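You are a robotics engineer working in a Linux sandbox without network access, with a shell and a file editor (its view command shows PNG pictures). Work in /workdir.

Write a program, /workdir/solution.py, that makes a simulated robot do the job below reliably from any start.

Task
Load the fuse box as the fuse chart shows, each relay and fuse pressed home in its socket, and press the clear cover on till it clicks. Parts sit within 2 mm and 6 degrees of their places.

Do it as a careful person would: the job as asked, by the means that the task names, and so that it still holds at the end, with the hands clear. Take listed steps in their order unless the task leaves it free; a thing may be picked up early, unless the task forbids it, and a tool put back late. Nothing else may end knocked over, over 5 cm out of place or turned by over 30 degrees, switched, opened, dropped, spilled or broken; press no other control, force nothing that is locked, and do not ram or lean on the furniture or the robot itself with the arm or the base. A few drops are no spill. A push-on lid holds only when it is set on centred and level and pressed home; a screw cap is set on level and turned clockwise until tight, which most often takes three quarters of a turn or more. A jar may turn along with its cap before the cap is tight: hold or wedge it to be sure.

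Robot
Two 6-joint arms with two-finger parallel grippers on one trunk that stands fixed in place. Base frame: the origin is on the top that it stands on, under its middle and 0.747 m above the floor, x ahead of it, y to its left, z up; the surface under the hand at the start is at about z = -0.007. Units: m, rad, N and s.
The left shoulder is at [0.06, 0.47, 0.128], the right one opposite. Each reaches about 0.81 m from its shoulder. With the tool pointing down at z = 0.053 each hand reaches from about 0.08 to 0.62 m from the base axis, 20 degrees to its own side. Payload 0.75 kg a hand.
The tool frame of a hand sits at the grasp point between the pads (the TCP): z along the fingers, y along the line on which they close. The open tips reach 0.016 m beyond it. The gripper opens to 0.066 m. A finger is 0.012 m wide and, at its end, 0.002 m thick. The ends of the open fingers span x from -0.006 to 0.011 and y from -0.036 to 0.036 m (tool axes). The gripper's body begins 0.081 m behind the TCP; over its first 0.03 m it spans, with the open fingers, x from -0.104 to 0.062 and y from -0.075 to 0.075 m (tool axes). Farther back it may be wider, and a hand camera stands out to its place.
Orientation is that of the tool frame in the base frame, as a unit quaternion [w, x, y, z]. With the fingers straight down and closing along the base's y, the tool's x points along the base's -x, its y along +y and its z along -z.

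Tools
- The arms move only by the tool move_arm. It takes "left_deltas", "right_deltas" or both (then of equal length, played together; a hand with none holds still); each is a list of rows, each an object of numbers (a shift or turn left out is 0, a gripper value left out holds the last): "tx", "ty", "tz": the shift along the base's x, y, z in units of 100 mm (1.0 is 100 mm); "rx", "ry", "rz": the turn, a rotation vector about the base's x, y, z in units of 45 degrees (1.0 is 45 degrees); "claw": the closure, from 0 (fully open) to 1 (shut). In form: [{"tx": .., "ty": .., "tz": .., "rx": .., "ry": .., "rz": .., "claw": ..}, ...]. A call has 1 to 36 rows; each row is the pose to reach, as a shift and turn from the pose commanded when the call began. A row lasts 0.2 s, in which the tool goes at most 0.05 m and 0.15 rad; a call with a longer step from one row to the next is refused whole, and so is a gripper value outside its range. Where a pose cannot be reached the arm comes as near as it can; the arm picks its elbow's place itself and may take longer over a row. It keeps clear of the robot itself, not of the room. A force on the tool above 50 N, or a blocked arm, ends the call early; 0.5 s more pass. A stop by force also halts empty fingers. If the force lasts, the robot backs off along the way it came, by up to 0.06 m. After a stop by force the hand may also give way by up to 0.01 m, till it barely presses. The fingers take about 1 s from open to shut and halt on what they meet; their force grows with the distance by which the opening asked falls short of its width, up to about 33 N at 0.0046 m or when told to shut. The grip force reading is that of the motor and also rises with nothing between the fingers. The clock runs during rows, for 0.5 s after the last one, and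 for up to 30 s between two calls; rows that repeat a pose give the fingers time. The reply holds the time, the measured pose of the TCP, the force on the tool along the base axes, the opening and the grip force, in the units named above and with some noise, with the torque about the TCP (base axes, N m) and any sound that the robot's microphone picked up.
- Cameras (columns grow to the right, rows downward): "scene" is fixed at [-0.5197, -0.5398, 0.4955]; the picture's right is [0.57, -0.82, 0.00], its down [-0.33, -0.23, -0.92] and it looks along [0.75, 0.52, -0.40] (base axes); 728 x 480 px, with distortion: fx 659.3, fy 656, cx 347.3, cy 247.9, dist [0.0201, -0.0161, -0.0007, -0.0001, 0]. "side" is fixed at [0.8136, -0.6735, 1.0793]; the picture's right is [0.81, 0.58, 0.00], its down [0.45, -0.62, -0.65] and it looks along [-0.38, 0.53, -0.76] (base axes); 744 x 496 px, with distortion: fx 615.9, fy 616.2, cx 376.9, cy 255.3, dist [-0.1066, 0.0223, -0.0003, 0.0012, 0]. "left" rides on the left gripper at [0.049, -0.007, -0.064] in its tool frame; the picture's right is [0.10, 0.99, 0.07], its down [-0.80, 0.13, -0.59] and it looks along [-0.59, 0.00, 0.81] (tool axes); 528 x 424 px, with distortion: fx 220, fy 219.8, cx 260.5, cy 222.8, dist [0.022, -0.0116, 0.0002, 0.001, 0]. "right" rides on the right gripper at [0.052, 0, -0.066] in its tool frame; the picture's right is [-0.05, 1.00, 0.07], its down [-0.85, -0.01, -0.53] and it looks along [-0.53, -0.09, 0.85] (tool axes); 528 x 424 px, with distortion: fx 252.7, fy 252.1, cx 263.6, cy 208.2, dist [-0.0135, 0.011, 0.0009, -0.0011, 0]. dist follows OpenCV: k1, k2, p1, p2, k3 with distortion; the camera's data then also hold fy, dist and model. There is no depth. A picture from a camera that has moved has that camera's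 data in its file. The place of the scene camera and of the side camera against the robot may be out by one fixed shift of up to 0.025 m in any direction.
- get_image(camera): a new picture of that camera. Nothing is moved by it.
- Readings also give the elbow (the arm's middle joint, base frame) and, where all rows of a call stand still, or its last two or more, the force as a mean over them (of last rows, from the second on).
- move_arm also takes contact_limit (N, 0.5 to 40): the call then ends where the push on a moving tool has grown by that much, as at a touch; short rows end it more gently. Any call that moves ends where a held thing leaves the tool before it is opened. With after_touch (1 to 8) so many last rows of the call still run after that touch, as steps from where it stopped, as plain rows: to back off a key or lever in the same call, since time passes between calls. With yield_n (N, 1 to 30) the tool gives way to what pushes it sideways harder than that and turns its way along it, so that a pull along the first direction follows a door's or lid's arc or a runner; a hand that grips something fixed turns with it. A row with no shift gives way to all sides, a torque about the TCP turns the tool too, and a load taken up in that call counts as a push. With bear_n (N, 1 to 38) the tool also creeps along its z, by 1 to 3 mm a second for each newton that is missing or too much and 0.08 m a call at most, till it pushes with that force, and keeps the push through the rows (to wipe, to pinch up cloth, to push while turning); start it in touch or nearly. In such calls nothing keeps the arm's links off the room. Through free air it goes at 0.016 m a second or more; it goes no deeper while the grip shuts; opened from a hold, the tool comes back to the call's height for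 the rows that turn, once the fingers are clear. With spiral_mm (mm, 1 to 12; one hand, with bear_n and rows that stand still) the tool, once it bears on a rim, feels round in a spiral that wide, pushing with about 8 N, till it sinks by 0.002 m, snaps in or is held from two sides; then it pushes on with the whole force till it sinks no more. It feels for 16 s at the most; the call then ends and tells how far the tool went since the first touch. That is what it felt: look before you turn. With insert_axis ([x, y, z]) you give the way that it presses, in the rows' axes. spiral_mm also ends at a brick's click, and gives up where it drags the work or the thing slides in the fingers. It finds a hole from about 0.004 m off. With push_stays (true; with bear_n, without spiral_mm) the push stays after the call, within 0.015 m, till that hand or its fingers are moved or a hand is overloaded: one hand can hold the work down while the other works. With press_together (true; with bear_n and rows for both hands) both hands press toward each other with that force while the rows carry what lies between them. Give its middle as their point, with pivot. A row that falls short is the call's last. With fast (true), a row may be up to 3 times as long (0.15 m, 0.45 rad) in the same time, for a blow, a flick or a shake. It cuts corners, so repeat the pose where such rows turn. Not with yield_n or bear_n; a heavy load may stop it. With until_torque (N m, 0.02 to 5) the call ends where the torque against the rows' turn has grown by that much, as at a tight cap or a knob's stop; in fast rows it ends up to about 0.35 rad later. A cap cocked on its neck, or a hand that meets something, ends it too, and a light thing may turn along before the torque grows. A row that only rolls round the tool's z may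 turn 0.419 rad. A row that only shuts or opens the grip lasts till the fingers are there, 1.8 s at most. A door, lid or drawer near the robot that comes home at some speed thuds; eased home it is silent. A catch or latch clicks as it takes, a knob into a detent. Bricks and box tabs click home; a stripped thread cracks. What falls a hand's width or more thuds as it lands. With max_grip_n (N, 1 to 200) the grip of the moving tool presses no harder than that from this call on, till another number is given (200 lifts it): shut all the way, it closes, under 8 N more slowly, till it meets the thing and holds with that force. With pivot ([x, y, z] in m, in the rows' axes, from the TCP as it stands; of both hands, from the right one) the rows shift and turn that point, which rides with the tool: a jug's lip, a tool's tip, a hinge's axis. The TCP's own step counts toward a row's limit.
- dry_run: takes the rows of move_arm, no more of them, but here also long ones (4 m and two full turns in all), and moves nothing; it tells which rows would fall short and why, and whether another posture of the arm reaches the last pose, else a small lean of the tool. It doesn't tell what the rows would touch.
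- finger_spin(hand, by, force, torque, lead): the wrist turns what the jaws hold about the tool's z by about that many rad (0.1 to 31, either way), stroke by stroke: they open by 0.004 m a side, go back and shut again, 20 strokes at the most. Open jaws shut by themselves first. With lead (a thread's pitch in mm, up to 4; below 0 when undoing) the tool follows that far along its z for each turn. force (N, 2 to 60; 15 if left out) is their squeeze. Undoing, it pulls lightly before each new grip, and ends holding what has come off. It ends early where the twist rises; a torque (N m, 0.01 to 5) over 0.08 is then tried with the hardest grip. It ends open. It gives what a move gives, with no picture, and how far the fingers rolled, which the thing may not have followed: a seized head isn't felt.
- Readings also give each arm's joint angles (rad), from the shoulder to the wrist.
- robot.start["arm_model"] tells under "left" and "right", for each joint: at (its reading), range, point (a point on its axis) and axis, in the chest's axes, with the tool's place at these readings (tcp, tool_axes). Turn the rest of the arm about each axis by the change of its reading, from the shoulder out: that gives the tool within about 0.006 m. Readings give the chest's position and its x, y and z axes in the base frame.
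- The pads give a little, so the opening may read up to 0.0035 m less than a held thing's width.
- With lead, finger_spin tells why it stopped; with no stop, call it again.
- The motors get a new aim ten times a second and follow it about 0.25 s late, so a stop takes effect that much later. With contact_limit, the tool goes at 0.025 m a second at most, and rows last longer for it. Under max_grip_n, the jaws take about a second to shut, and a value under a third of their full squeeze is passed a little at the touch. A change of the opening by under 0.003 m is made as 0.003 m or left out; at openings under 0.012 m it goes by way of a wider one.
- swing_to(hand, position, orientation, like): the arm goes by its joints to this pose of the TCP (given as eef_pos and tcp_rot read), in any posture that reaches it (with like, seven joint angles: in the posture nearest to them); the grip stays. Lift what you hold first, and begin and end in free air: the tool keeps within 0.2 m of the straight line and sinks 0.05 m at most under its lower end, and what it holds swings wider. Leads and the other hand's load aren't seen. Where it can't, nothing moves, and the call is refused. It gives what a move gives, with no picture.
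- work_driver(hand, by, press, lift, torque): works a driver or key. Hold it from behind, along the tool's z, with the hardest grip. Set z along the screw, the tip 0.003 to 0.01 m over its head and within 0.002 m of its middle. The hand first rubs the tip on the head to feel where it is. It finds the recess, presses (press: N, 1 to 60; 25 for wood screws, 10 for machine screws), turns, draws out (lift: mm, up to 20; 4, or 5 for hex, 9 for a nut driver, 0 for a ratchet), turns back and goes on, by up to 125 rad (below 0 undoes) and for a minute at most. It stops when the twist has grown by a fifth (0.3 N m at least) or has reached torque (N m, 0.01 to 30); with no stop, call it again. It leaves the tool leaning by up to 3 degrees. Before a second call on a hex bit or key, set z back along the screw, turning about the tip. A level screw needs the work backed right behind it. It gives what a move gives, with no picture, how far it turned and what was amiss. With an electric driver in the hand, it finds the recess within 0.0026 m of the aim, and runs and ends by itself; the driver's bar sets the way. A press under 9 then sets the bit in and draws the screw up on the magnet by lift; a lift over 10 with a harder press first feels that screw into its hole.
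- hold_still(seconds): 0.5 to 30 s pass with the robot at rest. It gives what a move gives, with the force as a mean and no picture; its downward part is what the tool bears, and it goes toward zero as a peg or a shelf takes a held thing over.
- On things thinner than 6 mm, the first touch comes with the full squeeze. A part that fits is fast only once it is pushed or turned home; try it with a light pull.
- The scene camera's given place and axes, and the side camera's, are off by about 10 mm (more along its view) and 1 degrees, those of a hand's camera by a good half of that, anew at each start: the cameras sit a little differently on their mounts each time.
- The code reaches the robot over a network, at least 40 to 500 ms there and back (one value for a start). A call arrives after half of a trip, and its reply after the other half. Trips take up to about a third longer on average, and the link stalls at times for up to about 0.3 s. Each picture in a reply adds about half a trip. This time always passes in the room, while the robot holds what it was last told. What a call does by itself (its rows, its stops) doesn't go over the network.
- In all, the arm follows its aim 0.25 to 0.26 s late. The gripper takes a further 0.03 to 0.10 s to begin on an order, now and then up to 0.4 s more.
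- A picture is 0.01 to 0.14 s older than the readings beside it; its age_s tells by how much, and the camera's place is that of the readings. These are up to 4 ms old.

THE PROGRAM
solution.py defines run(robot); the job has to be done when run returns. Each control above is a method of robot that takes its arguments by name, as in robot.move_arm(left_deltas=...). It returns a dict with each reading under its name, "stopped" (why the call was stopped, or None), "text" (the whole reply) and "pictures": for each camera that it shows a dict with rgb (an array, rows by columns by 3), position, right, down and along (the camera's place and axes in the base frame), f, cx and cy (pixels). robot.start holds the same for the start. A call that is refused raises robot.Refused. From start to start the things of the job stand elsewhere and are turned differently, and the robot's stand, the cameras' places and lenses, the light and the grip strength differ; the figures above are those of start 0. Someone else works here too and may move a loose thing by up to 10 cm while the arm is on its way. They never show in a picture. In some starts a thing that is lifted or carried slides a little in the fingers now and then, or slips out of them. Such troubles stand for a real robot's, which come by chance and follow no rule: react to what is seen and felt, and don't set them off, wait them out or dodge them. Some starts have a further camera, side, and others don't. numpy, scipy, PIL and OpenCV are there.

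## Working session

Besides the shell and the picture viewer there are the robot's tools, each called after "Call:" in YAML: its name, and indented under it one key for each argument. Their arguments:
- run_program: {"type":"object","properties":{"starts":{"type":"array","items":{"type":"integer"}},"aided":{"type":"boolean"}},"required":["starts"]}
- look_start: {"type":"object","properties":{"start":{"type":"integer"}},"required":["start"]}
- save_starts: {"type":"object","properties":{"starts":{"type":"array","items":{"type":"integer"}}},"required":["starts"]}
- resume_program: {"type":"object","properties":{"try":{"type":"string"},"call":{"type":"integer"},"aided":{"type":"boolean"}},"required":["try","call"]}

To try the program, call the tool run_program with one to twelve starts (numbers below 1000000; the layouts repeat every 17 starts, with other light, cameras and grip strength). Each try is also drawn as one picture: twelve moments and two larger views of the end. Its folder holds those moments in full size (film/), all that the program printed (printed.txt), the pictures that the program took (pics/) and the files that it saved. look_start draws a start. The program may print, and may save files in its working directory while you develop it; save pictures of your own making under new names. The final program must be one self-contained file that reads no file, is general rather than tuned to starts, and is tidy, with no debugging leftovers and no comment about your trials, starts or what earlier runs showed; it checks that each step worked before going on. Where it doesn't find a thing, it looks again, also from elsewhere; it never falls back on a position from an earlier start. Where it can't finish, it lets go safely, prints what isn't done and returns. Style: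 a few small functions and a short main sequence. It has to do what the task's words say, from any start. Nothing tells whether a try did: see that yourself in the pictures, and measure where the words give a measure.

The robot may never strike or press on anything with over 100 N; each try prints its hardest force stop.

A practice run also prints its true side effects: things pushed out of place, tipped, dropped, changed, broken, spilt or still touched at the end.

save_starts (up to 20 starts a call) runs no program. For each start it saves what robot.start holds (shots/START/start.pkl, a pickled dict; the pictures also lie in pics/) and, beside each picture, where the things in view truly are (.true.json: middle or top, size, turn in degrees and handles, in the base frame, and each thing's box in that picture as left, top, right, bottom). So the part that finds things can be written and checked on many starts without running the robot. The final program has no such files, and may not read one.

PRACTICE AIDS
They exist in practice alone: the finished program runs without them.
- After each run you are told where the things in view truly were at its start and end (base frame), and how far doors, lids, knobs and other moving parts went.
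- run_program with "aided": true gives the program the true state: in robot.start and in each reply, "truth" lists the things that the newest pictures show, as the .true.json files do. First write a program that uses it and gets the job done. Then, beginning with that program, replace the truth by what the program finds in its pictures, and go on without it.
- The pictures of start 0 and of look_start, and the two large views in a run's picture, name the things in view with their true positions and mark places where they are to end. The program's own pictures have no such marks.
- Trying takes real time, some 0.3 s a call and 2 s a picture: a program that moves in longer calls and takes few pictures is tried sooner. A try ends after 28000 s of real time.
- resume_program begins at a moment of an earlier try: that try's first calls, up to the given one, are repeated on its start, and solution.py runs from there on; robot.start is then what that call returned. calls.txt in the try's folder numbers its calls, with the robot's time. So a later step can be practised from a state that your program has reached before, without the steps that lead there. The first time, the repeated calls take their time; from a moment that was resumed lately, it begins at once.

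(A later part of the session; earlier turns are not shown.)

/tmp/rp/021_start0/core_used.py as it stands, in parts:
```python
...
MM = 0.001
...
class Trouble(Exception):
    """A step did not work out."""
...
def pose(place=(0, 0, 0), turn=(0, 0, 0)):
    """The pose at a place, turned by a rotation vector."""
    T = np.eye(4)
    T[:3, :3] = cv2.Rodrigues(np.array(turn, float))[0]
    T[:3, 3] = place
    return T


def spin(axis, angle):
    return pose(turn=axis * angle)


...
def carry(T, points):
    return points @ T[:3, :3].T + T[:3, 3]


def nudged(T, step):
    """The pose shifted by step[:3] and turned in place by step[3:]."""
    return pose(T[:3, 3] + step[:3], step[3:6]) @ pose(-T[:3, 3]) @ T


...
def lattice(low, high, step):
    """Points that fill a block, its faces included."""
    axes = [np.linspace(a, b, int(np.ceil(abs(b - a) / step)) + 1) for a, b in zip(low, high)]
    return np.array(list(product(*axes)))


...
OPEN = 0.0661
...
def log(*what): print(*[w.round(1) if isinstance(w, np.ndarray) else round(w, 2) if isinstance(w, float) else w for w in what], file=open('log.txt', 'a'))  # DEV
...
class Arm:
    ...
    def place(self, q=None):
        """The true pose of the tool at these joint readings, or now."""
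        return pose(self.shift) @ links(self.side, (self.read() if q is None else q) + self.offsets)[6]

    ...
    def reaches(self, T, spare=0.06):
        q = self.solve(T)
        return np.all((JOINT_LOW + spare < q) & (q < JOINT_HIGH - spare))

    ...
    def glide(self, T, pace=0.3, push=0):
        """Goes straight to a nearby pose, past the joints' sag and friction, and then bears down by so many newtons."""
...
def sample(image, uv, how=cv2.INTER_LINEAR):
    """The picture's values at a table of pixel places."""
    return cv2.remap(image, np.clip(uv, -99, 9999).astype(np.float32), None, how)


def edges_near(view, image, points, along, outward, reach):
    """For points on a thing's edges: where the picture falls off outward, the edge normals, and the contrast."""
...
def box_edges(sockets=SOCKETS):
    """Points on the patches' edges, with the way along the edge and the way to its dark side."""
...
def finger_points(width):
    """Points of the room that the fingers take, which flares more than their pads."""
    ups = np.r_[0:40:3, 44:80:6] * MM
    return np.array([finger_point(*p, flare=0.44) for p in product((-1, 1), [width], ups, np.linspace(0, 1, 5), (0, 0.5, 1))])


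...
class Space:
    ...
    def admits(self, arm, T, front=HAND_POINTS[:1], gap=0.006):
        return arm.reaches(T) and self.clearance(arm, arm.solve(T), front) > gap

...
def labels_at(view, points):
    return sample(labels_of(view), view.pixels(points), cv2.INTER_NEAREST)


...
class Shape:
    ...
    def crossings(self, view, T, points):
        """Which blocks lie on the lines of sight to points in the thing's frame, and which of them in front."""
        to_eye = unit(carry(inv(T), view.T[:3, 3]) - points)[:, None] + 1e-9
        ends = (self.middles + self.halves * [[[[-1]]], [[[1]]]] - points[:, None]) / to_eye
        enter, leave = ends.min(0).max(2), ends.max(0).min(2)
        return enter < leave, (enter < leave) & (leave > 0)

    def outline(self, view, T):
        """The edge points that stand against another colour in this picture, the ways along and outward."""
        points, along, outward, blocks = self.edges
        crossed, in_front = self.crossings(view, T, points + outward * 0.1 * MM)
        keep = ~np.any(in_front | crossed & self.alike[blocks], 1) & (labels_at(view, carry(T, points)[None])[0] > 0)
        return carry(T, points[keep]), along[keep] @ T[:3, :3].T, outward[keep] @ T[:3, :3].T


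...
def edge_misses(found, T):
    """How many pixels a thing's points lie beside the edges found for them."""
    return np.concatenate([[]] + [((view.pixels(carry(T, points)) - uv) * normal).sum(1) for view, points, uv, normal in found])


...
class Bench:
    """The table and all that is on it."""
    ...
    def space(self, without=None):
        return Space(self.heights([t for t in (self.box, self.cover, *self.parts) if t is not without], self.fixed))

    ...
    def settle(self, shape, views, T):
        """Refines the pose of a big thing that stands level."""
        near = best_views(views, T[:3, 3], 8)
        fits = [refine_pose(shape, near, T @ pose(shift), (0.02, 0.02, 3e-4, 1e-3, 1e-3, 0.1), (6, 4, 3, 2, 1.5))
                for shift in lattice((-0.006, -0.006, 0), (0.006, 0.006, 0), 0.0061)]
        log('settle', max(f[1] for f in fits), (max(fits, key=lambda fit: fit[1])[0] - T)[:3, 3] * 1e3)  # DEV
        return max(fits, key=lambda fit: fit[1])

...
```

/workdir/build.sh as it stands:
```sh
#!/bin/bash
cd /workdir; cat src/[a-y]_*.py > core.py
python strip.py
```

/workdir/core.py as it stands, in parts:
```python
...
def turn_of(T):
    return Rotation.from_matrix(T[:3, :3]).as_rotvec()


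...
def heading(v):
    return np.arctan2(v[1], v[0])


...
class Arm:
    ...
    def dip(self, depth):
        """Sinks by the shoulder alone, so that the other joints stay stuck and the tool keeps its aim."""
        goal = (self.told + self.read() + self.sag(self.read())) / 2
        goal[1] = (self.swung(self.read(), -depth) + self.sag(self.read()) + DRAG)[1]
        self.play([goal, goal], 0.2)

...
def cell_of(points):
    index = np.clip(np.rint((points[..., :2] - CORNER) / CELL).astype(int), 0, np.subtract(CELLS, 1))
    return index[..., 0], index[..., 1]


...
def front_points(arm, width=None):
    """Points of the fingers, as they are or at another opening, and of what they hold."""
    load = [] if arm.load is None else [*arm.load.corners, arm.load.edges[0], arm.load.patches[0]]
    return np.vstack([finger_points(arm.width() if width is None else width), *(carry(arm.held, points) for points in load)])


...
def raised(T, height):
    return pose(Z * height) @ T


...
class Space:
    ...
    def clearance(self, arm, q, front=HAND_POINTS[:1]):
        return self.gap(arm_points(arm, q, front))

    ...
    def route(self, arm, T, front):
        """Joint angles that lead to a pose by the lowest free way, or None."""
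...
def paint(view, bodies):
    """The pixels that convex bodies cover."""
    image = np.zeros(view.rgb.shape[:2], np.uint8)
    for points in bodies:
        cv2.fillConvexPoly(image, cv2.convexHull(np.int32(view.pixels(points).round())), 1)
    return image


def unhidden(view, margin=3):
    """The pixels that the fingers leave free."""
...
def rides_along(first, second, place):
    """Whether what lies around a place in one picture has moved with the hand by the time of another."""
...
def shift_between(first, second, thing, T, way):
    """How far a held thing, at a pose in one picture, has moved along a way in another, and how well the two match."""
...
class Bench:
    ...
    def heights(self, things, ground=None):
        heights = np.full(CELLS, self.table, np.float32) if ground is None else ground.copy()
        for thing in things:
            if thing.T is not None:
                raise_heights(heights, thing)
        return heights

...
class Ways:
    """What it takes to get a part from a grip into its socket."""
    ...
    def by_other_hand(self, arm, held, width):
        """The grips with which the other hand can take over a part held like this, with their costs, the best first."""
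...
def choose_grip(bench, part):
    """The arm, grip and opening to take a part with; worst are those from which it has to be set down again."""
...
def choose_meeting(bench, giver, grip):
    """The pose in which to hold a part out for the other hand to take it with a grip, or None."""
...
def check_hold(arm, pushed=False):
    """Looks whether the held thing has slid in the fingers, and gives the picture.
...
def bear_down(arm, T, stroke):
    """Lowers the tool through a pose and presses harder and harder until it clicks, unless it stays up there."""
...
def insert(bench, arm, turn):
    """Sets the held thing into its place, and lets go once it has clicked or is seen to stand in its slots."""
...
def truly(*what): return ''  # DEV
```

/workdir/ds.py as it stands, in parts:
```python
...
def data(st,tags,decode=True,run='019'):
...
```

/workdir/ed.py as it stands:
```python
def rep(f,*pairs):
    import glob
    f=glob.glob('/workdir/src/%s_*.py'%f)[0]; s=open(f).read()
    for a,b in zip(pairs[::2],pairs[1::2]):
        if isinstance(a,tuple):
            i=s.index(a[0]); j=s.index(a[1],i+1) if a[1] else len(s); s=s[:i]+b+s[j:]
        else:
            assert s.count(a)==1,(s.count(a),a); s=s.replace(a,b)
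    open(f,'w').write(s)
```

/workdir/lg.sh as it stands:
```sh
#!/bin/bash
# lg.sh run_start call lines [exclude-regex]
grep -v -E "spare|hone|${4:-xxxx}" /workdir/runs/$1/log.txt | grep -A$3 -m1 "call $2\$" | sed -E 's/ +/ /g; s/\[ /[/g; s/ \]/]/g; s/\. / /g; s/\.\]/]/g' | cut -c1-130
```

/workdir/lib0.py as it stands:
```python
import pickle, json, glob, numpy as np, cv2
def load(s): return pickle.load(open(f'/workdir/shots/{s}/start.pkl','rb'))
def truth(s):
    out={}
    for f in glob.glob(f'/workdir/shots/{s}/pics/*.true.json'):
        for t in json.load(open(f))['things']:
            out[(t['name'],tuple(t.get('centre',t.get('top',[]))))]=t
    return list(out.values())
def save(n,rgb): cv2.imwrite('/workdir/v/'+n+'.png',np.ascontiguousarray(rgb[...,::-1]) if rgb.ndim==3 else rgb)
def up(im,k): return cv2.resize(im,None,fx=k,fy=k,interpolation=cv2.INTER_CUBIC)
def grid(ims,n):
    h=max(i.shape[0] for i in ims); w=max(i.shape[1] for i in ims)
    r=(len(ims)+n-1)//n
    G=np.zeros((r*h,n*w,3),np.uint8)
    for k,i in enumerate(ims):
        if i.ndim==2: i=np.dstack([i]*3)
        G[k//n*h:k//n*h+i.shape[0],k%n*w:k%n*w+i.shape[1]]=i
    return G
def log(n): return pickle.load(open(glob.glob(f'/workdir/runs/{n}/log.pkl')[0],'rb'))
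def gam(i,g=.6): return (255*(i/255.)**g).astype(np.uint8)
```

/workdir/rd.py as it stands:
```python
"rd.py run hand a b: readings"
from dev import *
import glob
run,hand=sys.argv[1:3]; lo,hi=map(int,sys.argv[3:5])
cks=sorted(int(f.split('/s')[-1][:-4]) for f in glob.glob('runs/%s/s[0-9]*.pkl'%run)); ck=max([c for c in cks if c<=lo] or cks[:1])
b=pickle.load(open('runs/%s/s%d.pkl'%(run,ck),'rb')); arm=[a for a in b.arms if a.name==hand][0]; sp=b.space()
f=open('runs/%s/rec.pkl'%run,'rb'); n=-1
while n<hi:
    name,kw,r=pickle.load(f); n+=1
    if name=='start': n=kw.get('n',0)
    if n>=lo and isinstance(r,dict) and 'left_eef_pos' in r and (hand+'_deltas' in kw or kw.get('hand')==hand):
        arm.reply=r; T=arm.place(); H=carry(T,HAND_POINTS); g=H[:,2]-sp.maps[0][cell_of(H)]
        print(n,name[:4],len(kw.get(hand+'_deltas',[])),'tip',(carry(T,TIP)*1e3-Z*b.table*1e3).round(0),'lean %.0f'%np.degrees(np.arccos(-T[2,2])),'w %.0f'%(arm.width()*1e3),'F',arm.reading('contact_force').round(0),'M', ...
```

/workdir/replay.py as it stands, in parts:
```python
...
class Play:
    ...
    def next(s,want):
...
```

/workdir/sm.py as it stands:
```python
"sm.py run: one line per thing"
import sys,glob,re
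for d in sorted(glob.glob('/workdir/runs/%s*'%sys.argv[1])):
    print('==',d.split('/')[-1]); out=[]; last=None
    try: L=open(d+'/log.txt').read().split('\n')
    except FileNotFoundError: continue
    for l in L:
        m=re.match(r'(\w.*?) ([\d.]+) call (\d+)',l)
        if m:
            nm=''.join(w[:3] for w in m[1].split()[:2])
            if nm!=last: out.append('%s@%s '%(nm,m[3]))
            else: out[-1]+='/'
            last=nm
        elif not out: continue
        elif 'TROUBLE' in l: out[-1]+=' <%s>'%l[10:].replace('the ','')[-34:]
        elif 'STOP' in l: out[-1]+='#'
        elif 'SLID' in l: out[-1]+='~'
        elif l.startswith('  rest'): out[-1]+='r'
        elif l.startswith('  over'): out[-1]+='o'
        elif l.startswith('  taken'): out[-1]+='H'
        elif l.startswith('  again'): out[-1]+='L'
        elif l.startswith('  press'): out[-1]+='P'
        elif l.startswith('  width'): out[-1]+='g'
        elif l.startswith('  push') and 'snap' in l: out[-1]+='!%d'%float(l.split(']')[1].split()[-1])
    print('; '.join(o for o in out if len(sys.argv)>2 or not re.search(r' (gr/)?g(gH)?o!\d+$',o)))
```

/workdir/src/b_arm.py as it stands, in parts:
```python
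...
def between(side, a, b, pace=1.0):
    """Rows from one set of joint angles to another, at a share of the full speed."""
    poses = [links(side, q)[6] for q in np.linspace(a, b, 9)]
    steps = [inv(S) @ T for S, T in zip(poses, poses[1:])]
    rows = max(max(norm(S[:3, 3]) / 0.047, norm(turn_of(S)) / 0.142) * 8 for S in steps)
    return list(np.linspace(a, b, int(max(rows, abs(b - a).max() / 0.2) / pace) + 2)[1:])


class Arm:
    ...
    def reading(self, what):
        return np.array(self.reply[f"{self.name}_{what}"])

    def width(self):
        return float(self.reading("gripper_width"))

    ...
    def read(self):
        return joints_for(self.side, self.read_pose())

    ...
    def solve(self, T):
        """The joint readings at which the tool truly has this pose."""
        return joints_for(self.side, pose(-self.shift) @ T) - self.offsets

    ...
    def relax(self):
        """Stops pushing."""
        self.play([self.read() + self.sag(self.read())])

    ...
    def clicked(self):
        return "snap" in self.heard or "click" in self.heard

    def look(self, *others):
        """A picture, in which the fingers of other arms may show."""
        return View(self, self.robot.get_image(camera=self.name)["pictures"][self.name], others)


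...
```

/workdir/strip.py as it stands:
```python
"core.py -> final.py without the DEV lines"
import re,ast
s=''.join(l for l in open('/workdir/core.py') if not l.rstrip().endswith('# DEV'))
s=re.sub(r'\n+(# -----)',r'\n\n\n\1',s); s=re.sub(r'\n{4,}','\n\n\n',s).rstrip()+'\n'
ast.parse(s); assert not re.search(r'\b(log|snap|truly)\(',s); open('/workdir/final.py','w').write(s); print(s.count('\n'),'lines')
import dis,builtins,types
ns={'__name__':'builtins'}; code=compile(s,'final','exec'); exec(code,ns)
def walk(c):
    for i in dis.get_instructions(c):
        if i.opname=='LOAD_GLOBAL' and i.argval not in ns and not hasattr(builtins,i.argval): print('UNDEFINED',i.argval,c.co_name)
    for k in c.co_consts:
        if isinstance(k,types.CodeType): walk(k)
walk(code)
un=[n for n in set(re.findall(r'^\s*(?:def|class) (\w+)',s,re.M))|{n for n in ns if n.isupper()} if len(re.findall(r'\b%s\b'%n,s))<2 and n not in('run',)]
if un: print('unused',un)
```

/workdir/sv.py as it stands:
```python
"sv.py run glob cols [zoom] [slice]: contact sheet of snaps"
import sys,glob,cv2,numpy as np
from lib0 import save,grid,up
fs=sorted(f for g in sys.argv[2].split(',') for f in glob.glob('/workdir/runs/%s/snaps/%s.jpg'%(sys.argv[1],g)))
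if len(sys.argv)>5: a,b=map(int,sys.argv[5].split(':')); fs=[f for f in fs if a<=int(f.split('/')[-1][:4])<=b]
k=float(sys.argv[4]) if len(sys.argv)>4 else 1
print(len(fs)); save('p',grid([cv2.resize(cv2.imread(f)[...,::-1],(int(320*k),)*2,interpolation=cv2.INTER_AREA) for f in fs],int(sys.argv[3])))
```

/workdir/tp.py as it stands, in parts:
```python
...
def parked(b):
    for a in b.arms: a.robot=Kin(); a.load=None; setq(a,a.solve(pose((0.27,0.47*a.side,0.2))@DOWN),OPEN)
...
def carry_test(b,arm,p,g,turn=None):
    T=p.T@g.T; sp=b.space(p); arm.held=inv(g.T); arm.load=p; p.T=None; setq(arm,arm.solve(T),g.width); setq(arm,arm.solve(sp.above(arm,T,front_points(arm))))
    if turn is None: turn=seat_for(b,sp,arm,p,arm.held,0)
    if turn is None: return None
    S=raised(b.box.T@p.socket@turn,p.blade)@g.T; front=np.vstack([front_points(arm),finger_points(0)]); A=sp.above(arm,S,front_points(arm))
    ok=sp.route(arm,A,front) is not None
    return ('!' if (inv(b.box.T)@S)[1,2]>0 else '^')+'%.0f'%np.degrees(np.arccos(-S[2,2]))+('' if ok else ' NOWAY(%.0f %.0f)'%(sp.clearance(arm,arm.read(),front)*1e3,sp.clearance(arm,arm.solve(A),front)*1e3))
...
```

```bash
cd /workdir; python sm.py 029 | cut -c1-900; grep -c BUG runs/029*/log.txt
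```

```text
== 029_start21
cov@865 g <box is not where it was>/rL/g <box is not where it was>/rL/go!8
== 029_start22
redsma@542 g~gHo!18; gresma@607 g <l fuse is no longer held as it was>/rggHo!38; redsma@835  <mall fuse is not where it was seen>/L/ggHo <box is not where it was>/rL/ggHo!26
== 029_start23
blapow@82 ggHo~/P!21; gremic@140 g~gHo!27; blapow@186  <wer relay is not where it was seen>/L/g <no free way for left arm>/rggHo!22; blular@501 g <no free way for left arm>/rg <no free way for left arm>/rg <no free way for left arm>/rggHo~o!22; redlar@672 g <no free way for left arm>/rg <no free way for left arm>/rg <no free way for left arm>/rggH~o~ <box is not where it was>/r# <commanded pose is now measured one>/r# <commanded pose is now measured one>; redsma@795 r# <commanded pose is now measured one>/r# <commanded pose is now measured one>/r# <commanded pose is now measured one>/r# <commanded pose is now measured one>/r# <commanded pose is now measured one>/r# <commanded pose is now measured one>; gresma@817 r# <commanded pose is now measured one>/r# <commanded pose is now measured one>/r# <commanded pose is now measured one>/r# <commanded pose is now measured one>/r# <commanded pos
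== 029_start30
gremic@134 g~gHoo!32; gremic@227  <cro relay is not where it was seen>/L/ggHoo!22; blapow@325 g~gHo!26; redsma@627 g~gHo!20; gresma@690 gr/ggH~o!30
runs/029_start21/log.txt:0
runs/029_start22/log.txt:0
runs/029_start23/log.txt:0
runs/029_start30/log.txt:0
```

```bash
cd /workdir && grep -n "call" runs/029_start23/log.txt | sed -n 17,24p; c=$(grep "red large fuse .* call" runs/029_start23/log.txt | sed -n 4p | awk '{print $NF}'); ./lg.sh 029_start23 $c 34 "dry|examine"; echo; ./lg.sh 029_start23 501 14 "dry|examine|down|width"; echo;  ./lg.sh 029_start21 865 60 "dry|examine|down|width|settle"
```

```text
407:red large fuse 1106.8 call 672
421:red large fuse 1132.5 call 689
437:red large fuse 1163.2 call 711
454:red large fuse 1194.6 call 734
495:red large fuse 1281.8 call 788
499:red large fuse 1291.5 call 792
503:red small fuse 1296.7 call 795
507:red small fuse 1303.0 call 799
red large fuse 1194.6 call 734
 rest [161.3 51.5 17.7]
 grip left axis 0 cost 0.29 -0.39 lean 15.0 B 11.0
 hover 0.84 1.05 [-0.2 -0.2 0.1] [0.9 0.3 0.7]
 down [0.4 -0.2 1.1] [-0.7 4.1 10]
 width -1.38 32.9
 hold 0.92 0.0 | true [0 1 1] tilt 90/90
 hold 0.82 -0.25 | true [1 1 0] tilt 14/15
 meet [172 1.8 168.5] 0.25 1.5 105.18
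 both 0.49 [0.3 1.1 0.7] 0.57 [-0 0 -0] | true [0 0 0] tilt 14/14
 down [0.5 -0.6 -0.5] [-1.1 -9.1 -3.4]
 width -1.03 32.6
 taken 0.52 [-0.4 -0 0] 0.22
 hold 0.73 1.25 SLID | true [1 1 1] tilt 0/0
 box [-0.3 0.2 -0.1] -0.11 0.81 80
 hold 0.83 0.0 | true [0 2 1] tilt 0/0
 box [0.1 -0.1 0] -0.04 0.71 141
 over [0.4 2.3 4.2] [0.3 0.4 0] | box [1 1 0]
 push 12 [2.2 -0.3 -0.8] [-4 -5.2 3.6]
 push 22 [2 -0.2 -0.9] [2.5 1.7 15.1]
 push 31 [1.7 -0.2 -3.1] [3.3 2.8 24.5]
 push 39 [-3.2 -4 -19.1] [5.6 5 22.7]
 push 39 [-2.4 -3.2 -19.2] [1.8 2.5 31.2] 
 hold 0.57 -4.25 SLID | true [-1 1 0] tilt 2/0
 box [0.5 -2.9 0.8] -1.91 0.35 33
 TROUBLE the box is not where it was
red large fuse 1281.8 call 788
 rest [119.2 -108.9 22.2]
 STOP stopped in row 8 (right hand): the force on the tool passed its limit at 54 N (the readings are from after the stop); the co
 TROUBLE the right arm stopped: stopped in row 8 (right hand): the force on the tool passed its limit at 54 N (the readings are fr
red large fuse 1291.5 call 792
 rest [176.8 -104.7 22.2]
 STOP stopped in row 6 (right hand): the force on the tool passed its limit at 53 N (the readings are from after the stop); the co
 TROUBLE the right arm stopped: stopped in row 6 (right hand): the force on the tool passed its limit at 53 N (the readings are fr
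red small fuse 1296.7 call 795

blue large fuse 840.1 call 501
 grip left axis 0 cost 0.93 -0.36 lean 25.0 B 11.0
 hover 0.74 1.06 [0.1 0.1 -0.2] [0.6 0.5 -0.1]
 hold 0.94 0.0 | true [-1 1 0] tilt 90/90
 TROUBLE no free way for the left arm
blue large fuse 864.4 call 517
 rest [160.9 82.5 17.8]
 grip left axis 0 cost 0.93 -0.36 lean 25.0 B 11.0
 hover 0.8 1.06 [-0.3 0 -0.2] [-0.5 -0.1 0.3]
 hold 0.93 0.0 | true [0 1 1] tilt 90/90
 TROUBLE no free way for the left arm
blue large fuse 895.3 call 539
 rest [160.6 81.5 17.7]
 grip left axis 0 cost 0.76 -0.36 lean 25.0 B 11.0
 hover 0.85 1.06 [-0.2 0.1 0.2] [0.7 0.1 -0.3]

cover 1554.4 call 865
 cover grip right 0.0
 cover grip right 0.0
 hover 0.47 0.27 [-0.5 -0.1 0.4] [-0.2 -0 1.5]
 hold 0.89 0.0 
 hold 0.62 0.25 
 box [-1.7 0.7 0.1] -0.39 0.49 179
 hold 0.82 0.0 
 box [-0 0.1 -0] 0.01 0.39 320
 TROUBLE the box is not where it was
cover 1588.2 call 886
 rest [488.2 -319.1 66]
 again
 box [-1.8 -0.6 0.4] 1.39 0.61 807
cover 1652.0 call 930
 cover grip right 0.0
 cover grip right 0.0
 hover 0.59 0.27 [-0.7 -0 1.2] [-0.3 -0.3 0.5]
 hold 0.89 0.0 
 hold 0.65 0.25 
 box [-0.1 0 0.2] 0.05 0.41 177
 hold 0.79 0.0 
 box [0 0.1 0.2] 0.02 0.37 310
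 TROUBLE the box is not where it was
cover 1690.6 call 953
 rest [487.5 -319.4 66.2]
 again
 box [2.1 -4.7 0.2] 1.38 0.64 727
cover 1756.1 call 1001
 cover grip right 0.0
 cover grip right 0.0
 hover 0.54 0.34 [-0.5 -0.1 1] [-0.5 0.1 -0.4]
 hold 0.89 0.0 
 hold 0.63 0.25 
 box [0.1 0.2 -0.1] 0.09 0.45 177
 hold 0.79 0.0 
 box [0.2 -0.1 0] -0.08 0.4 310
 over [-0.3 -0.4 4.3] [-0.2 0.3 0.1] | box [0 1 0]
 push 12 [0.1 0.5 -4.4] [-0.5 -0.2 -0.3]
 push 22 [0.3 0.2 -5.9] [7.3 10.7 8.5]
 push 22 [0.3 0.2 -5.9] [7.3 10.7 8.5] snap
```

```bash
cd /workdir && export OMP_NUM_THREADS=1 && grep -A60 "call 734" runs/029_start23/log.txt | grep -B5 -A1 "over" | grep hone | tail -5; python rd.py 029_start23 right 774 791 q | cut -c1-150; python tr.py 029_start23 780:790 2>&1 | tail -5; ./lg.sh 029_start22 607 8 "dry"; c=$(grep "red small fuse .* call" runs/029_start22/log.txt | sed -n 4p | awk '{print $NF}'); ./lg.sh 029_start22 $c 32 "dry|examine|down|width|settle" | tail -22;  python sv.py 029_start23 "*" 6 .9 770:790
```

```text
    hone 0 [0.1 0.3 1. ] [1.  0.  7.4]
    hone 0 [0.7 0.7 1.2] [1.4 2.2 2.1]
    hone 1 [-1.9 -1.3 -3.2] [6.1 7.8 0.1]
    hone 2 [-1.2 -0.6 -0.6] [-2.9 -3.7  0.5]
    hone 3 [ 1.9 -0.8  0.2] [-0.5  0.3 -0.4]
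774 move 11 tip [302. -99.  94.] lean 0 w 8 F [-2. -1.  2.] M [ 0.  -0.1  0.1] gap 114 [343. -85. 184.]   [ 0.99  0.35  1.49  0.02  1.3  -0.63]
776 move 4 tip [301. -97.  70.] lean 0 w 8 F [1. 1. 3.] M [-0.2  0.   0.1] gap 91 [342. -83. 161.]   [ 1.    0.37  1.53  0.02  1.23 -0.62]
778 move 3 tip [302. -95.  69.] lean 1 w 8 F [1. 2. 2.] M [-0.1  0.1 -0.1] gap 89 [344. -99. 159.]   [ 1.    0.38  1.54  0.02  1.21 -0.63]
779 move 3 tip [300. -97.  64.] lean 0 w 8 F [6. 8. 0.] M [-0.1  0.   0.1] gap 85 [ 341. -101.  155.]   [ 1.    0.37  1.56  0.02  1.2  -0.62]
780 move 3 tip [300. -97.  67.] lean 0 w 8 F [-3. -4.  0.] M [-0.1  0.1 -0.1] gap 87 [ 342. -100.  157.]   [ 1.    0.38  1.55  0.02  1.21 -0.62]
781 move 3 tip [304. -97.  68.] lean 1 w 8 F [-0.  0. -0.] M [-0.1  0.1 -0.1] gap 88 [ 345. -100.  158.]   [ 0.99  0.38  1.54  0.02  1.21 -0.63]
782 move 3 tip [304. -97.  63.] lean 0 w 8 F [-4. -5.  4.] M [ 0.  -0.  -0.1] gap 83 [ 345. -100.  153.]   [ 0.99  0.39  1.54  0.02  1.21 -0.63]
783 move 4 tip [304. -97.  62.] lean 0 w 8 F [ 2.  2. 15.] M [-0.1  0.   0.1] gap 83 [344. -83. 153.]   [ 0.99  0.39  1.54  0.01  1.21 -0.62]
784 move 5 tip [303. -97.  60.] lean 0 w 8 F [ 3.  3. 24.] M [-0.2  0.   0. ] gap 81 [ 344. -100.  151.]   [ 0.99  0.39  1.55  0.01  1.19 -0.62]
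785 move 8 tip [ 298. -101.   44.] lean 2 w 8 F [ 6.  5. 23.] M [-0. -0.  0.] gap 64 [341. -84. 134.]   [ 1.    0.41  1.57  0.02  1.19 -0.62]
786 move 11 tip [ 299. -100.   44.] lean 0 w 8 F [ 2.  2. 31.] M [-0.1  0.1 -0. ] gap 65 [340. -85. 135.]   [ 1.    0.4   1.59  0.02  1.15 -0.62]
787 move 1 tip [ 299. -100.   44.] lean 0 w 8 F [-1. -2.  2.] M [ 0.1 -0.  -0. ] gap 65 [340. -85. 135.]   [ 1.    0.4   1.59  0.02  1.15 -0.62]
789 move 5 tip [ 297. -102.   72.] lean 1 w 8 F [ 1.  2. -3.] M [0. 0. 0.] gap 92 [340. -86. 162.]   [ 1.    0.37  1.54  0.02  1.25 -0.62]
790 move 13 tip [156. -93.  79.] lean 45 w 10 F [ 12. -14.  34.] M [ 0.2  0.4 -0.4] gap 89 [  91. -193.   90.]   [ 1.59 -0.06  2.36 -1.19  0.54  0.21]
791 move 9 tip [165. -87.  76.] lean 48 w 12 F [ 0.  2. -0.] M [ 0.1  0.6 -0.2] gap 80 [  96. -184.   80.]  stopped in row 8 (right hand): the force o
788 box tilt 0 large9 [1 0 2] t2 y0
green small fuse 953.5 call 607
 examine 0.81 [0.6 0.2 -1.1] [0 100 0] z 9.85
 grip right axis 0 cost 2.88 0.36 lean 25.0 A 11.0
 hover 0.67 0.36 [-0.6 -0.8 -0.9] [-0.3 0.8 0.3]
 down [-0.2 1.1 1.6] [2.2 5.1 0.9]
 width -1.02 32.7
 hold 0.91 0.0 | true [2 1 -2] tilt 90/90
 hold 0.8 0.0 | true [1 1 -1] tilt 15/15
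 meet [170.4 0.4 165.5] 0.26 2.82 114.98
 box [0.1 -0 0.3] -0.11 0.7 56
 over [0.7 -0.1 2.3] [0.3 -0.2 -0.1] | box [-1 0 0]
 push 12 [-0.3 0 -0.6] [-1.3 5.1 4.8]
 push 22 [-0 -1.1 -2.8] [-2.5 4.3 14.3]
 push 31 [-0.3 -0.8 -2.8] [4.3 -12.8 13.1]
 push 39 [0.1 -1.5 -3.9] [-0.6 0 25.5]
 push 39 [-0.1 -1.2 -4] [5.3 -18.8 25.4] 
 hold 0.67 -0.25 | none
 box [-0.2 0 0] 0.18 0.18 31
 TROUBLE the box is not where it was
red small fuse 1448.7 call 923
 rest [166.9 11.5 24]
 again
 box [-1.9 -2.1 0.1] -0.16 0.62 446
red small fuse 1506.3 call 970
 grip right axis 0 cost 1.65 -0.36 lean 25.01 B 11.0
 hover 0.84 1.07 [0.5 0 0.1] [1.4 0.6 0.4]
 hold 0.8 0.0 | none
 hold 0.76 -0.25 | none
 meet [371.2 99.3 169.4] 0.25 2.92 114.21
 both 0.49 [0.2 -1.2 -0.3] 0.47 [0.1 -0 -0.2] | none
 taken 0.53 [0.1 -0 0.2] 0.81
7
```

View /workdir/v/p.png

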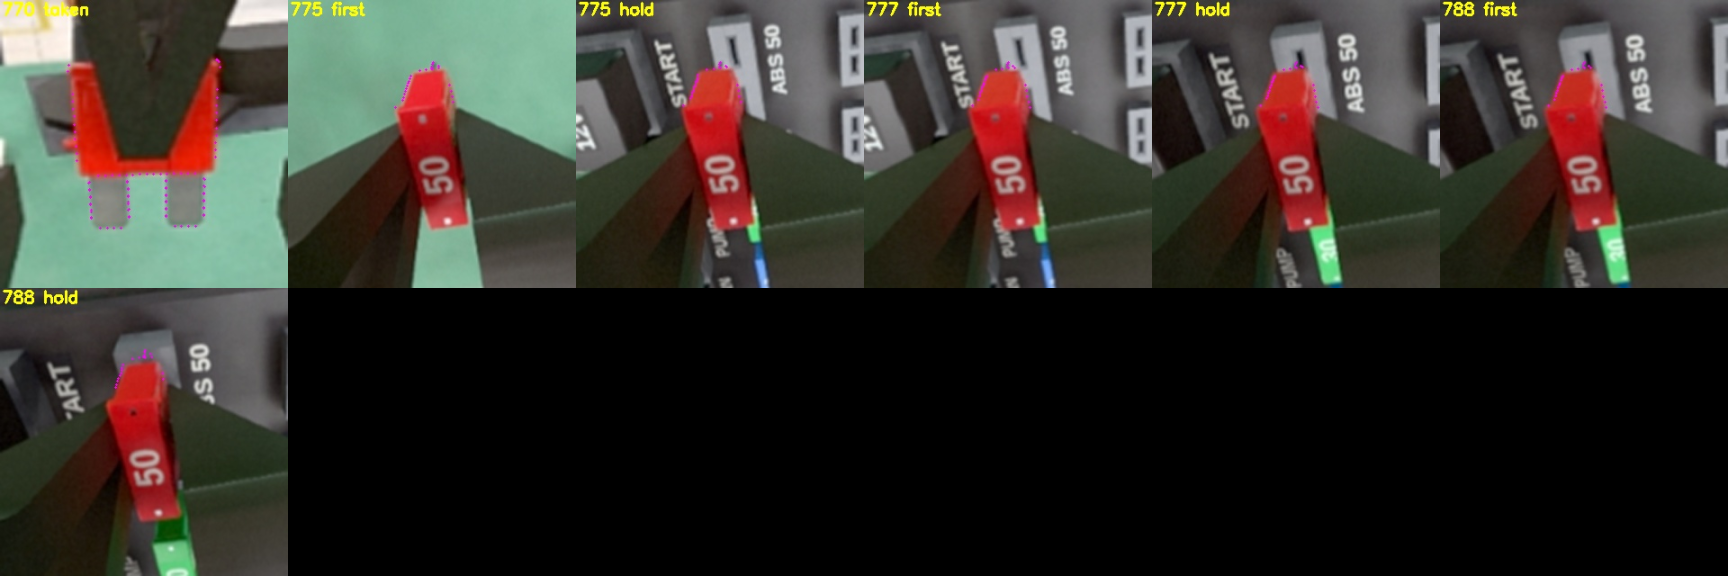

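```bash
cd /workdir && export OMP_NUM_THREADS=1; ./lg.sh 029_start22 607 12 "dry" | tail -4; cat > a.py <<'E'
from tp import *
b=pickle.load(open('runs/029_start23/s501.pkl','rb')); parked(b); p=b.parts[7]
arm,g,op=choose_grip(b,p); T=p.T@g.T; print(T[:3,3],g.cost)
carry_test(b,arm,p,g); W=Ways(b,p); c,g2=next(W.by_other_hand(arm,arm.held,arm.width()-MM)); P=choose_meeting(b,arm,g2); print(P[:3,3])
front=front_points(arm); sp=W.space; q=arm.solve(P@g.T); print(arm.read(),q,sp.clearance(arm,arm.read(),front),sp.clearance(arm,q,front),sp.route(arm,P@g.T,front))
start,goal=arm.read(),q
for lift in (0,.08,.17,.3):
    up=-lift*np.eye(6)[1]; stops=[start+up,goal+up,goal]
    path=[start]+[q for a,c in zip([start,*stops],stops) for q in between(arm.side,a,c,.4)]
    print(np.int32([min(sp.clearance(arm,q,front),.099)*1e3 for q in path]))
E
python a.py
```

```text
 both 0.29 [0.2 0.2 3.4] 0.59 [0.2 -0 -0.1] | true [1 1 -4] tilt 15/15
 TROUBLE the green small fuse is no longer held as it was
green small fuse 1000.4 call 635
 rest [159.5 -9.3 19.8]
[0.103  0.2577 0.0138] -0.36252311481466
[ 0.17 -0.15  0.17]
[-1.5226  0.0391  2.2563  0.2088  1.2528  0.24  ] [-1.3655  0.581   1.7802 -2.892   0.9468 -0.161 ] 0.033291151045962614 0.039393964081440774 None
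[  33   33   30   28   26   24   23   22   21   21   21   22   23   24   26   28   30   33   36   39   42   44   45   45   46   46 -327 -336 -367 -381 -402 -411 -406
 -404 -403 -403 -401 -399 -397 -395 -399 -397 -406 -404 -401 -399 -397 -394 -392 -391 -389 -387 -384 -368 -350 -333   51   53   51   49   46   44   41   39   39]
[  33   41   49   47   44   42   41   40   39   39   40   40   41   43   45   47   49   52   56   59   63   67   72   76   81   82   81 -292 -289 -340 -371 -379 -376
 -372 -371 -370 -368 -366 -363 -360 -366 -364 -373 -371 -368 -365 -362 -360 -358 -356 -353 -351 -347 -332 -324 -311 -294   91   92   90   87   85   83   80   66   53
   39]
[  33   44   55   67   65   64   62   61   60   60   60   61   62   64   65   68   71   74   77   81   85   90   95   99   99   99   99   99   99   82 -289 -332 -340
 -339 -335 -332 -332 -330 -327 -324 -321 -318 -325 -336 -332 -329 -326 -323 -320 -317 -316 -313 -310 -308 -302 -288 -270 -252   99   99   99   99   99   99   99   99
   98   83   68   54   39]
[  33   43   53   63   73   83   94   93   93   92   91   91   91   92   93   94   96   99   99   99   99   99   99   99   99   99   99   99   99   99   99   99   99
   99   99 -270 -281 -280 -276 -273 -272 -271 -269 -265 -261 -258 -254 -278 -274 -270 -268 -264 -260 -256 -253 -249 -245 -241 -238 -221 -217 -199 -176   99   99   99
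   99   99   99   99   99   99   99   99   85   70   54   39]
```

```bash
cd /workdir && export OMP_NUM_THREADS=1 && python - <<'E'
from ed import rep
rep('d','''        need = np.clip(''','''        stretched = [np.r_[q[:4], 0.35, q[5]] for q in (start, goal)]
        need = np.clip(''','([], folded[1:2], folded[::2])','([], folded[1:2], folded[::2], stretched)')
rep('g','''        if all(arm.reaches(T, 0.15) and space.admits(arm, T, finger_points(OPEN), 0.025) for arm, T in tools):
''','''        if (all(arm.reaches(T, 0.15) and space.admits(arm, T, finger_points(OPEN), 0.025) for arm, T in tools)
                and space.route(*tools[0], front_points(giver)) is not None):
''')
rep('b','''        for _ in range(4):
            if norm(carry(self.place() - T, points) / within, axis=1).mean() > MM:
                self.glide(T)
                log('    hone', _,''','''        for slack in np.geomspace(1, 2.6, 9) * MM:
            if norm(carry(self.place() - T, points) / within, axis=1).mean() > slack:
                self.glide(T)
                log('    hone',''')
rep('f',('    def track_box(','    def settle('),'''    def box_marks(self, view):
        """The edges of the sockets and of the bright seated parts that a picture shows, each with the image to find them in."""
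        T, arm = self.box.T, view.arm
        screens = [(part, part.T) for part in self.parts if part.seated]
        outlines = [np.array(part.outline(view, S)) for part, S in screens if part.colour != "black"]
        screens += [(arm.load, arm.place(view.q) @ arm.held)] if isinstance(arm.load, Part) else []
        sockets = box_edges() * [[[self.scale]], [[1]], [[1]]]
        parts = (np.hstack([sockets[:, :0], *outlines]) - [[T[:3, 3]], [0 * X], [0 * X]]) @ T[:3, :3]
        for image, edges in ((view.rgb.mean(2, dtype=np.float32), sockets), (np.float32(view.rgb), parts)):
            points = carry(T, edges[0] + (edges[2] + Z / 2) * 0.2 * MM)
            hidden = [thing.crossings(view, S, carry(inv(S), points))[1].any(1) for thing, S in (*screens, (self.box, T))]
            if len(points) and (free := ~np.any(hidden, 0) & (labels_at(view, points[None])[0] > 0)).any():
                yield view, image, *edges[:, free]

    def track_box(self, views, reach=0.009):
        """Finds the box, which slides easily, within a reach of where it was."""
        T, marks = self.box.T, [mark for view in views for mark in self.box_marks(view)]
        shifts, turns = lattice((-reach, -reach, 0), (reach, reach, 0), 0.0015), np.arange(-8 * reach, 8 * reach, 0.017)
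        contrast = np.zeros((len(turns), len(shifts)))
        for (i, turn), (view, image, points, _, outward) in product(enumerate(turns), marks):
            sides = [carry(T @ spin(Z, turn), points + outward * out)[::2] + shifts[:, None] for out in (-MM, MM)]
            fall = np.subtract(*(sample(image, view.pixels(side)) for side in sides))
            contrast[i] += np.tanh(fall / 30 if fall.ndim == 2 else norm(fall, axis=2) / 80).sum(1)
        turn, shift = divmod(contrast.argmax(), len(shifts))
        T, x = pose(shifts[shift]) @ T @ spin(Z, turns[turn]), np.zeros(6)
        spread = (0.003, 0.003, 0.0005, 0.002, 0.002, 0.03)
        for pixels in (4, 2, 1.5):
            now, found = nudged(T, x), []
            for view, image, points, along, outward in marks:
                uv, normal, fall = edges_near(view, image, carry(now, points), along @ now[:3, :3].T, outward @ now[:3, :3].T, pixels)
                found.append((view, *(a[fall > 5] for a in (points, uv, normal))))
            x = least_squares(lambda x: np.r_[edge_misses(found, nudged(T, x)), x / spread / 2], x, x_scale=spread,
                              loss="cauchy", f_scale=pixels / 4, max_nfev=12).x
        share = np.sum(abs(edge_misses(found, nudged(T, x))) < 0.7) / max(sum(len(mark[2]) for mark in marks), 60)
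        log('  box', (nudged(T, x) - self.box.T)[:3, 3] * 1e3, np.degrees(turns[turn] + x[5]), share, sum(len(mark[2]) for mark in marks))  # DEV
        if share < 0.3:
            self.stale = True
            raise Trouble("the box is not where it was")
        self.box.T = nudged(T, x * (1, 1, 0, 0, 0, 1))
        for thing in (*self.parts, self.cover):
            thing.T = self.box.T @ thing.socket if thing.seated else thing.T
        return nudged(T, x)

''')
rep('f','screens = [(part, part.T) for part in self.parts if part.seated]','screens = [(part, T @ part.socket) for part in self.parts if part.seated]')
E
./build.sh; cp runs/029_start22/core_used.py /tmp/core_old.py; cat > a.py <<'E'
from ds import *
sys.path.append('/tmp'); import core_old
from ex import true_box
L=[]; core.log=core_old.log=lambda *a: L.append(a); core_old.Part=Part
class R: pass
for st in (21,22,23,30):
    res=[]
    for e in data(st,['hold'],run='029'):
        v=e['views'][0]; b=e['bench']; p=e['thing']; a=v.arm
        if norm((e['T']-e['box']@p.socket)[:2,3])>.01 or (e['T']-e['box']@p.socket)[2,3]>.03: continue
        for q,s in zip(b.parts,e['seated']): q.seated=s
        a.load,a.held=p,e['held']; out=[]
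        for f in (core_old.Bench.track_box,Bench.track_box):
            b.box.T=pose((.004,-.003,0))@e['box']@spin(Z,.02); t=time.time()
            try: f(b,[v],.009)
            except Exception as x: assert 'Trouble' in repr(x),x
            out+=[*(L[-1][1][:2]+(4,-3)),L[-1][2]+1.15,L[-1][3],L[-1][4]]
        res.append([e['n'],sum(e['seated']),*out,time.time()-t])
    res=np.array(res); print(st); print(res[res[:,1]>=9][::2].round(2))
E
python a.py
```

```text
1699 lines
21
[[568.     9.     0.06   0.26   0.07   0.6  134.    -0.05   0.32   0.1    0.54 245.     0.05]
 [681.    11.    -0.08   0.12   0.07   0.51  74.    -0.19   0.58   0.22   0.63 199.     0.05]
 [781.    13.     0.25  -0.23  -0.01   0.63 193.     0.21  -0.22  -0.02   0.64 485.     0.07]
 [855.    15.     1.72  -0.26   0.08   0.6   70.     0.95  -0.35   0.03   0.48 159.     0.05]
 [953.    16.     0.1    0.15   0.02   0.38 120.     0.22   0.19   0.03   0.41 625.     0.09]]
22
[[ 530.      9.     -0.02    0.32   -0.16    0.53  148.     -0.03    0.11   -0.11    0.52  274.      0.06]
 [ 674.     11.     -0.04    0.07    0.11    0.72   69.     -0.5    -0.15   -0.11    0.51  198.      0.05]
 [ 773.     13.      0.15   -0.36   -0.03    0.58  115.     -0.39   -0.55   -0.15    0.55  426.      0.08]
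 [ 915.     15.     -0.23   -0.28    0.23    0.38   49.     -0.14    0.24    0.18    0.42  140.      0.04]
 [1010.     15.      0.4    -0.28   -0.04    0.66  118.      0.13   -0.22   -0.08    0.55  395.      0.07]]
23
[[777.     9.     2.84  -1.48  -1.95   0.56  70.     2.84  -1.48  -1.95   0.56  70.     0.03]]
30
[[615.     9.     0.02   0.29  -0.1    0.67 174.    -0.29   0.29  -0.08   0.71 330.     0.05]
 [749.    11.    -0.03   0.16   0.11   0.73 125.    -0.09   0.06   0.14   0.7  275.     0.05]
 [877.    13.    -0.13   0.23  -0.03   0.46 105.     0.21   0.33  -0.     0.55 174.     0.05]
 [975.    15.    -0.52  -1.71  -1.04   0.22  34.    -0.09  -0.77  -0.43   0.38  47.     0.04]]
```

```bash
cd /workdir && export OMP_NUM_THREADS=1 && python - <<'E'
from ed import rep
rep('f',('    def track_box(','''        if share < 0.3:'''),'''    def track_box(self, views, reach=0.009):
        """Finds the box, which slides easily, within a reach of where it was."""
        marks = [mark for view in views for mark in self.box_marks(view)]
        T, share = max((fit_marks(marks, T) for T in (self.box.T, match_marks(marks, self.box.T, reach))), key=lambda fit: fit[1])
        log('  box', (T - self.box.T)[:3, 3] * 1e3, np.degrees(turn_of(T @ inv(self.box.T))[2]), share, sum(len(mark[2]) for mark in marks))  # DEV
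''','''        self.box.T = nudged(T, x * (1, 1, 0, 0, 0, 1))
''','''        self.box.T = pose((*T[:2, 3], self.table), Z * heading(T[:, 0]))
''','''        return nudged(T, x)
''','''        return T
''','''def raise_heights(''','''def match_marks(marks, T, reach):
    """The level pose near another at which marked edges lie on the most contrast."""
    shifts, turns = lattice((-reach, -reach, 0), (reach, reach, 0), 0.0015), np.arange(-8 * reach, 8 * reach, 0.017)
    contrast = np.zeros((len(turns), len(shifts)))
    for (i, turn), (view, image, points, _, outward) in product(enumerate(turns), marks):
        sides = [carry(T @ spin(Z, turn), points + outward * out)[::2] + shifts[:, None] for out in (-MM, MM)]
        fall = np.subtract(*(sample(image, view.pixels(side)) for side in sides))
        contrast[i] += np.tanh(fall / 30 if fall.ndim == 2 else norm(fall, axis=2) / 80).sum(1)
    turn, shift = divmod(contrast.argmax(), len(shifts))
    return pose(shifts[shift]) @ T @ spin(Z, turns[turn])


def fit_marks(marks, T):
    """Lays marked edges onto their images; gives the pose and the share of them that is found."""
    x, spread = np.zeros(6), (0.003, 0.003, 0.0005, 0.002, 0.002, 0.03)
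    for reach in (4, 2, 1.5):
        now, found = nudged(T, x), []
        for view, image, points, along, outward in marks:
            uv, normal, fall = edges_near(view, image, carry(now, points), along @ now[:3, :3].T, outward @ now[:3, :3].T, reach)
            found.append((view, *(a[fall > 5] for a in (points, uv, normal))))
        x = least_squares(lambda x: np.r_[edge_misses(found, nudged(T, x)), x / spread / 2], x, x_scale=spread,
                          loss="cauchy", f_scale=reach / 4, max_nfev=12).x
    T = nudged(T, x)
    return T, np.sum(abs(edge_misses(found, T)) < 0.7) / max(sum(len(mark[2]) for mark in marks), 60)


def raise_heights(''')
rep('h',('def bear_down(','def insert('),'''def bear_down(arm, T, stroke):
    """Lowers the tool through a pose and presses harder and harder until it clicks, unless it stays up there."""
    arm.heard = ""
    with suppress(Trouble):
        arm.dip((arm.place() - T)[2, 3] + 0.004)
        for push in (11, 20, 28, 35, 41, 47):
            depth, force = (T - arm.place())[2, 3], arm.reading("contact_force")
            log('  push', push, (arm.place() - T)[:3, 3] * 1e3, arm.reading('contact_force'))  # DEV
            if arm.clicked() or push > 25 and depth < stroke / 2 - 0.003 or norm(force) > 40:
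                break
            arm.glide(raised(T, -depth - 0.004), 0.2, push)
        log('  push', push, (arm.place() - T)[:3, 3] * 1e3, arm.reading('contact_force'), arm.heard)  # DEV
    arm.relax()


def stands_in_slots(bench, arm):
    """Whether the held thing, pushed without a click, is seen to be in its place or sticks there when it is drawn up."""
    thing, start = arm.load, arm.place()
    with suppress(Trouble):
        box = bench.track_box([check_hold(arm, pushed=True)], 0.012)
        off = (inv(box @ thing.socket) @ arm.place() @ arm.held)[:3, 3]
        log('  rim', off * 1e3, truly(arm, thing, raised(box @ thing.socket, thing.blade)), truly(arm, bench.box, box))  # DEV
        if thing is not bench.cover and norm(off[:2]) < 0.0025 and -0.003 < off[2] < thing.blade - 0.003:
            return True
    arm.glide(raised(start, 0.01), 0.2)
    if not rides_along(arm.last_seen, arm.look(), carry(bench.box.T, thing.socket[:3, 3] * (1, 1, 0.85))):
        return False
    arm.glide(start, 0.2)
    return True


''',('''        thing.seated = thing.home = arm.clicked()''','''        if thing.seated:
            let_go'''),'''        thing.home = arm.clicked()
        thing.seated = thing.home or stands_in_slots(bench, arm)
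''')
E
./build.sh; python a.py | grep -A3 -E "^(23|30)"; cat > a.py <<'E'
from ds import *
core.log=lambda *a: print(*np.round(a[1:],3),end=' ')
for st in (22,30):
    E=list(data(st,['hold'],run='029'))
    for e,h in zip(E,E[1:]):
        p=e['thing']; S=e['box']@p.socket
        if h['thing'] is p and max(norm((x['T']-S)[:2,3]) for x in (e,h))<.01 and h['n']-e['n']==2 and ((h['T']-e['T'])[2,3]>0 or p.name=='cover' or e['n']%4==0):
            print(st,e['n'],p.name,round((h['T']-e['T'])[2,3]*1e3),rides_along(e['views'][0],h['views'][0],carry(e['box'],p.socket[:3,3]*(1,1,.85))))
E
python a.py
```

```text
1721 lines
23
[[777.     9.     2.84  -1.48  -1.95   0.56  70.     2.84  -1.48  -1.95   0.56  70.     0.05]]
30
[[615.     9.     0.02   0.29  -0.1    0.67 174.    -0.29   0.29  -0.08   0.71 330.     0.08]
 [749.    11.    -0.03   0.16   0.11   0.73 125.    -0.09   0.06   0.14   0.7  275.     0.08]
 [877.    13.    -0.13   0.23  -0.03   0.46 105.     0.21   0.33  -0.     0.55 174.     0.06]
0.173 0.79 22 160 grey micro relay -26 False
0.238 0.858 22 348 orange large fuse -27 False
0.466 0.865 22 528 red large fuse -26 False
0.093 0.958 22 672 green small fuse -26 False
0.264 0.915 22 1008 red small fuse -27 False
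0.451 0.833 22 1040 cover -58 False
0.658 0.903 30 181 grey micro relay 6 False
0.862 0.557 30 216 black power relay -26 True
0.898 0.936 30 312 grey micro relay 5 False
0.134 0.795 30 420 orange large fuse -30 False
0.364 0.935 30 680 red small fuse -28 False
0.628 0.356 30 1007 cover -57 True
```

```bash
cd /workdir && export OMP_NUM_THREADS=1 && python - <<'E'
from ed import rep
rep('e',('def rides_along(','def shift_between('),'''def rides_along(first, second, heights):
    """Whether the things on a map of heights around a held one have moved with the hand from one picture to another."""
    arm = first.arm
    T = arm.place(first.q) @ arm.held
    around = lattice(T[:3, 3] - (0.04, 0.04, 0), T[:3, 3] + (0.04, 0.04, 0), MM)[None]
    around[..., 2] = heights[cell_of(around)]
    free = np.uint8(unhidden(first) > cv2.dilate(paint(first, carry(T, arm.load.corners[arm.load.opaque])), np.ones((9, 9))))
    around = around[np.all([sample(free, view.pixels(around)) for view in (first, second)], 0)][None]
    before = sample(first.rgb, first.pixels(around)).ravel()
    moved, stayed = (np.corrcoef(before, sample(second.rgb, view.pixels(around)).ravel())[0, 1] for view in (first, second))
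    log('  rides', float(moved), float(stayed))  # DEV
    return moved > stayed


''')
rep('h','''    foot = carry(start @ arm.held, -Z * blade)
''','','rides_along(view, arm.look(), foot)','rides_along(view, arm.look(), bench.space().maps[0])',
'rides_along(arm.last_seen, arm.look(), carry(bench.box.T, thing.socket[:3, 3] * (1, 1, 0.85)))','rides_along(arm.last_seen, arm.look(), bench.space().maps[0])')
rep('f','''        self.centre, self.rest = self.middles[1], None
''','''        self.size, self.centre, self.rest = np.ptp(self.corners, axis=(0, 1)), self.middles[1], None
''')
E
./build.sh; cat > a.py <<'E'
from ds import *
core.log=lambda *a: print(*np.round(a[1:],3),end=' ')
for st in (22,30):
    E=list(data(st,['hold'],run='029'))
    for e,h in zip(E,E[1:]):
        p=e['thing']; S=e['box']@p.socket; b=e['bench']; b.box.T=e['box']
        for q,s in zip(b.parts,e['seated']): q.T=b.box.T@q.socket if s else None
        e['arm'].load,e['arm'].held=p,e['held']
        if h['thing'] is p and max(norm((x['T']-S)[:2,3]) for x in (e,h))<.01 and h['n']-e['n']==2 and ((h['T']-e['T'])[2,3]>0 or p.name=='cover' or e['n']%8==0):
            print(st,e['n'],p.name,round((h['T']-e['T'])[2,3]*1e3),rides_along(e['views'][0],h['views'][0],b.space().maps[0]))
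V={v.n:v for v in pickle.load(open('/tmp/V.pkl','rb'))}
b=pickle.load(open('runs/023_start9/s82.pkl','rb')); a=V[39].arm; p=b.parts[15]; a.load=p; a.held=inv(a.place(V[39].q))@p.T; p.T=None
for i,j in((39,41),(41,43),(47,49)): print(rides_along(V[i],V[j],b.space().maps[0]))
E
python a.py
```

```text
1723 lines
0.154 0.962 22 160 grey micro relay -26 False
0.422 0.962 22 528 red large fuse -26 False
0.264 0.969 22 672 green small fuse -26 False
0.366 0.879 22 1008 red small fuse -27 False
0.33 0.705 22 1040 cover -58 False
0.505 0.979 30 181 grey micro relay 6 False
0.212 0.962 30 216 black power relay -26 False
0.809 0.979 30 312 grey micro relay 5 False
0.268 0.889 30 680 red small fuse -28 False
0.694 0.68 30 1007 cover -57 True
0.983 0.894 True
0.982 0.885 True
0.92 0.988 False
```

```bash
cd /workdir && export OMP_NUM_THREADS=1 && python - <<'E'
from ed import rep
rep('f','''        self.size, self.centre, self.rest = np.ptp(self.corners, axis=(0, 1)), self.middles[1], None
''','''        self.centre, self.rest = self.middles[1], None
''')
rep('h','    if not rides_along(arm.last_seen','    if thing is bench.cover or not rides_along(arm.last_seen','print(f"A step failed: {trouble}")','print(f"A step failed: {str(trouble)[:70]}")')
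E
./build.sh
```

```text
1723 lines
```

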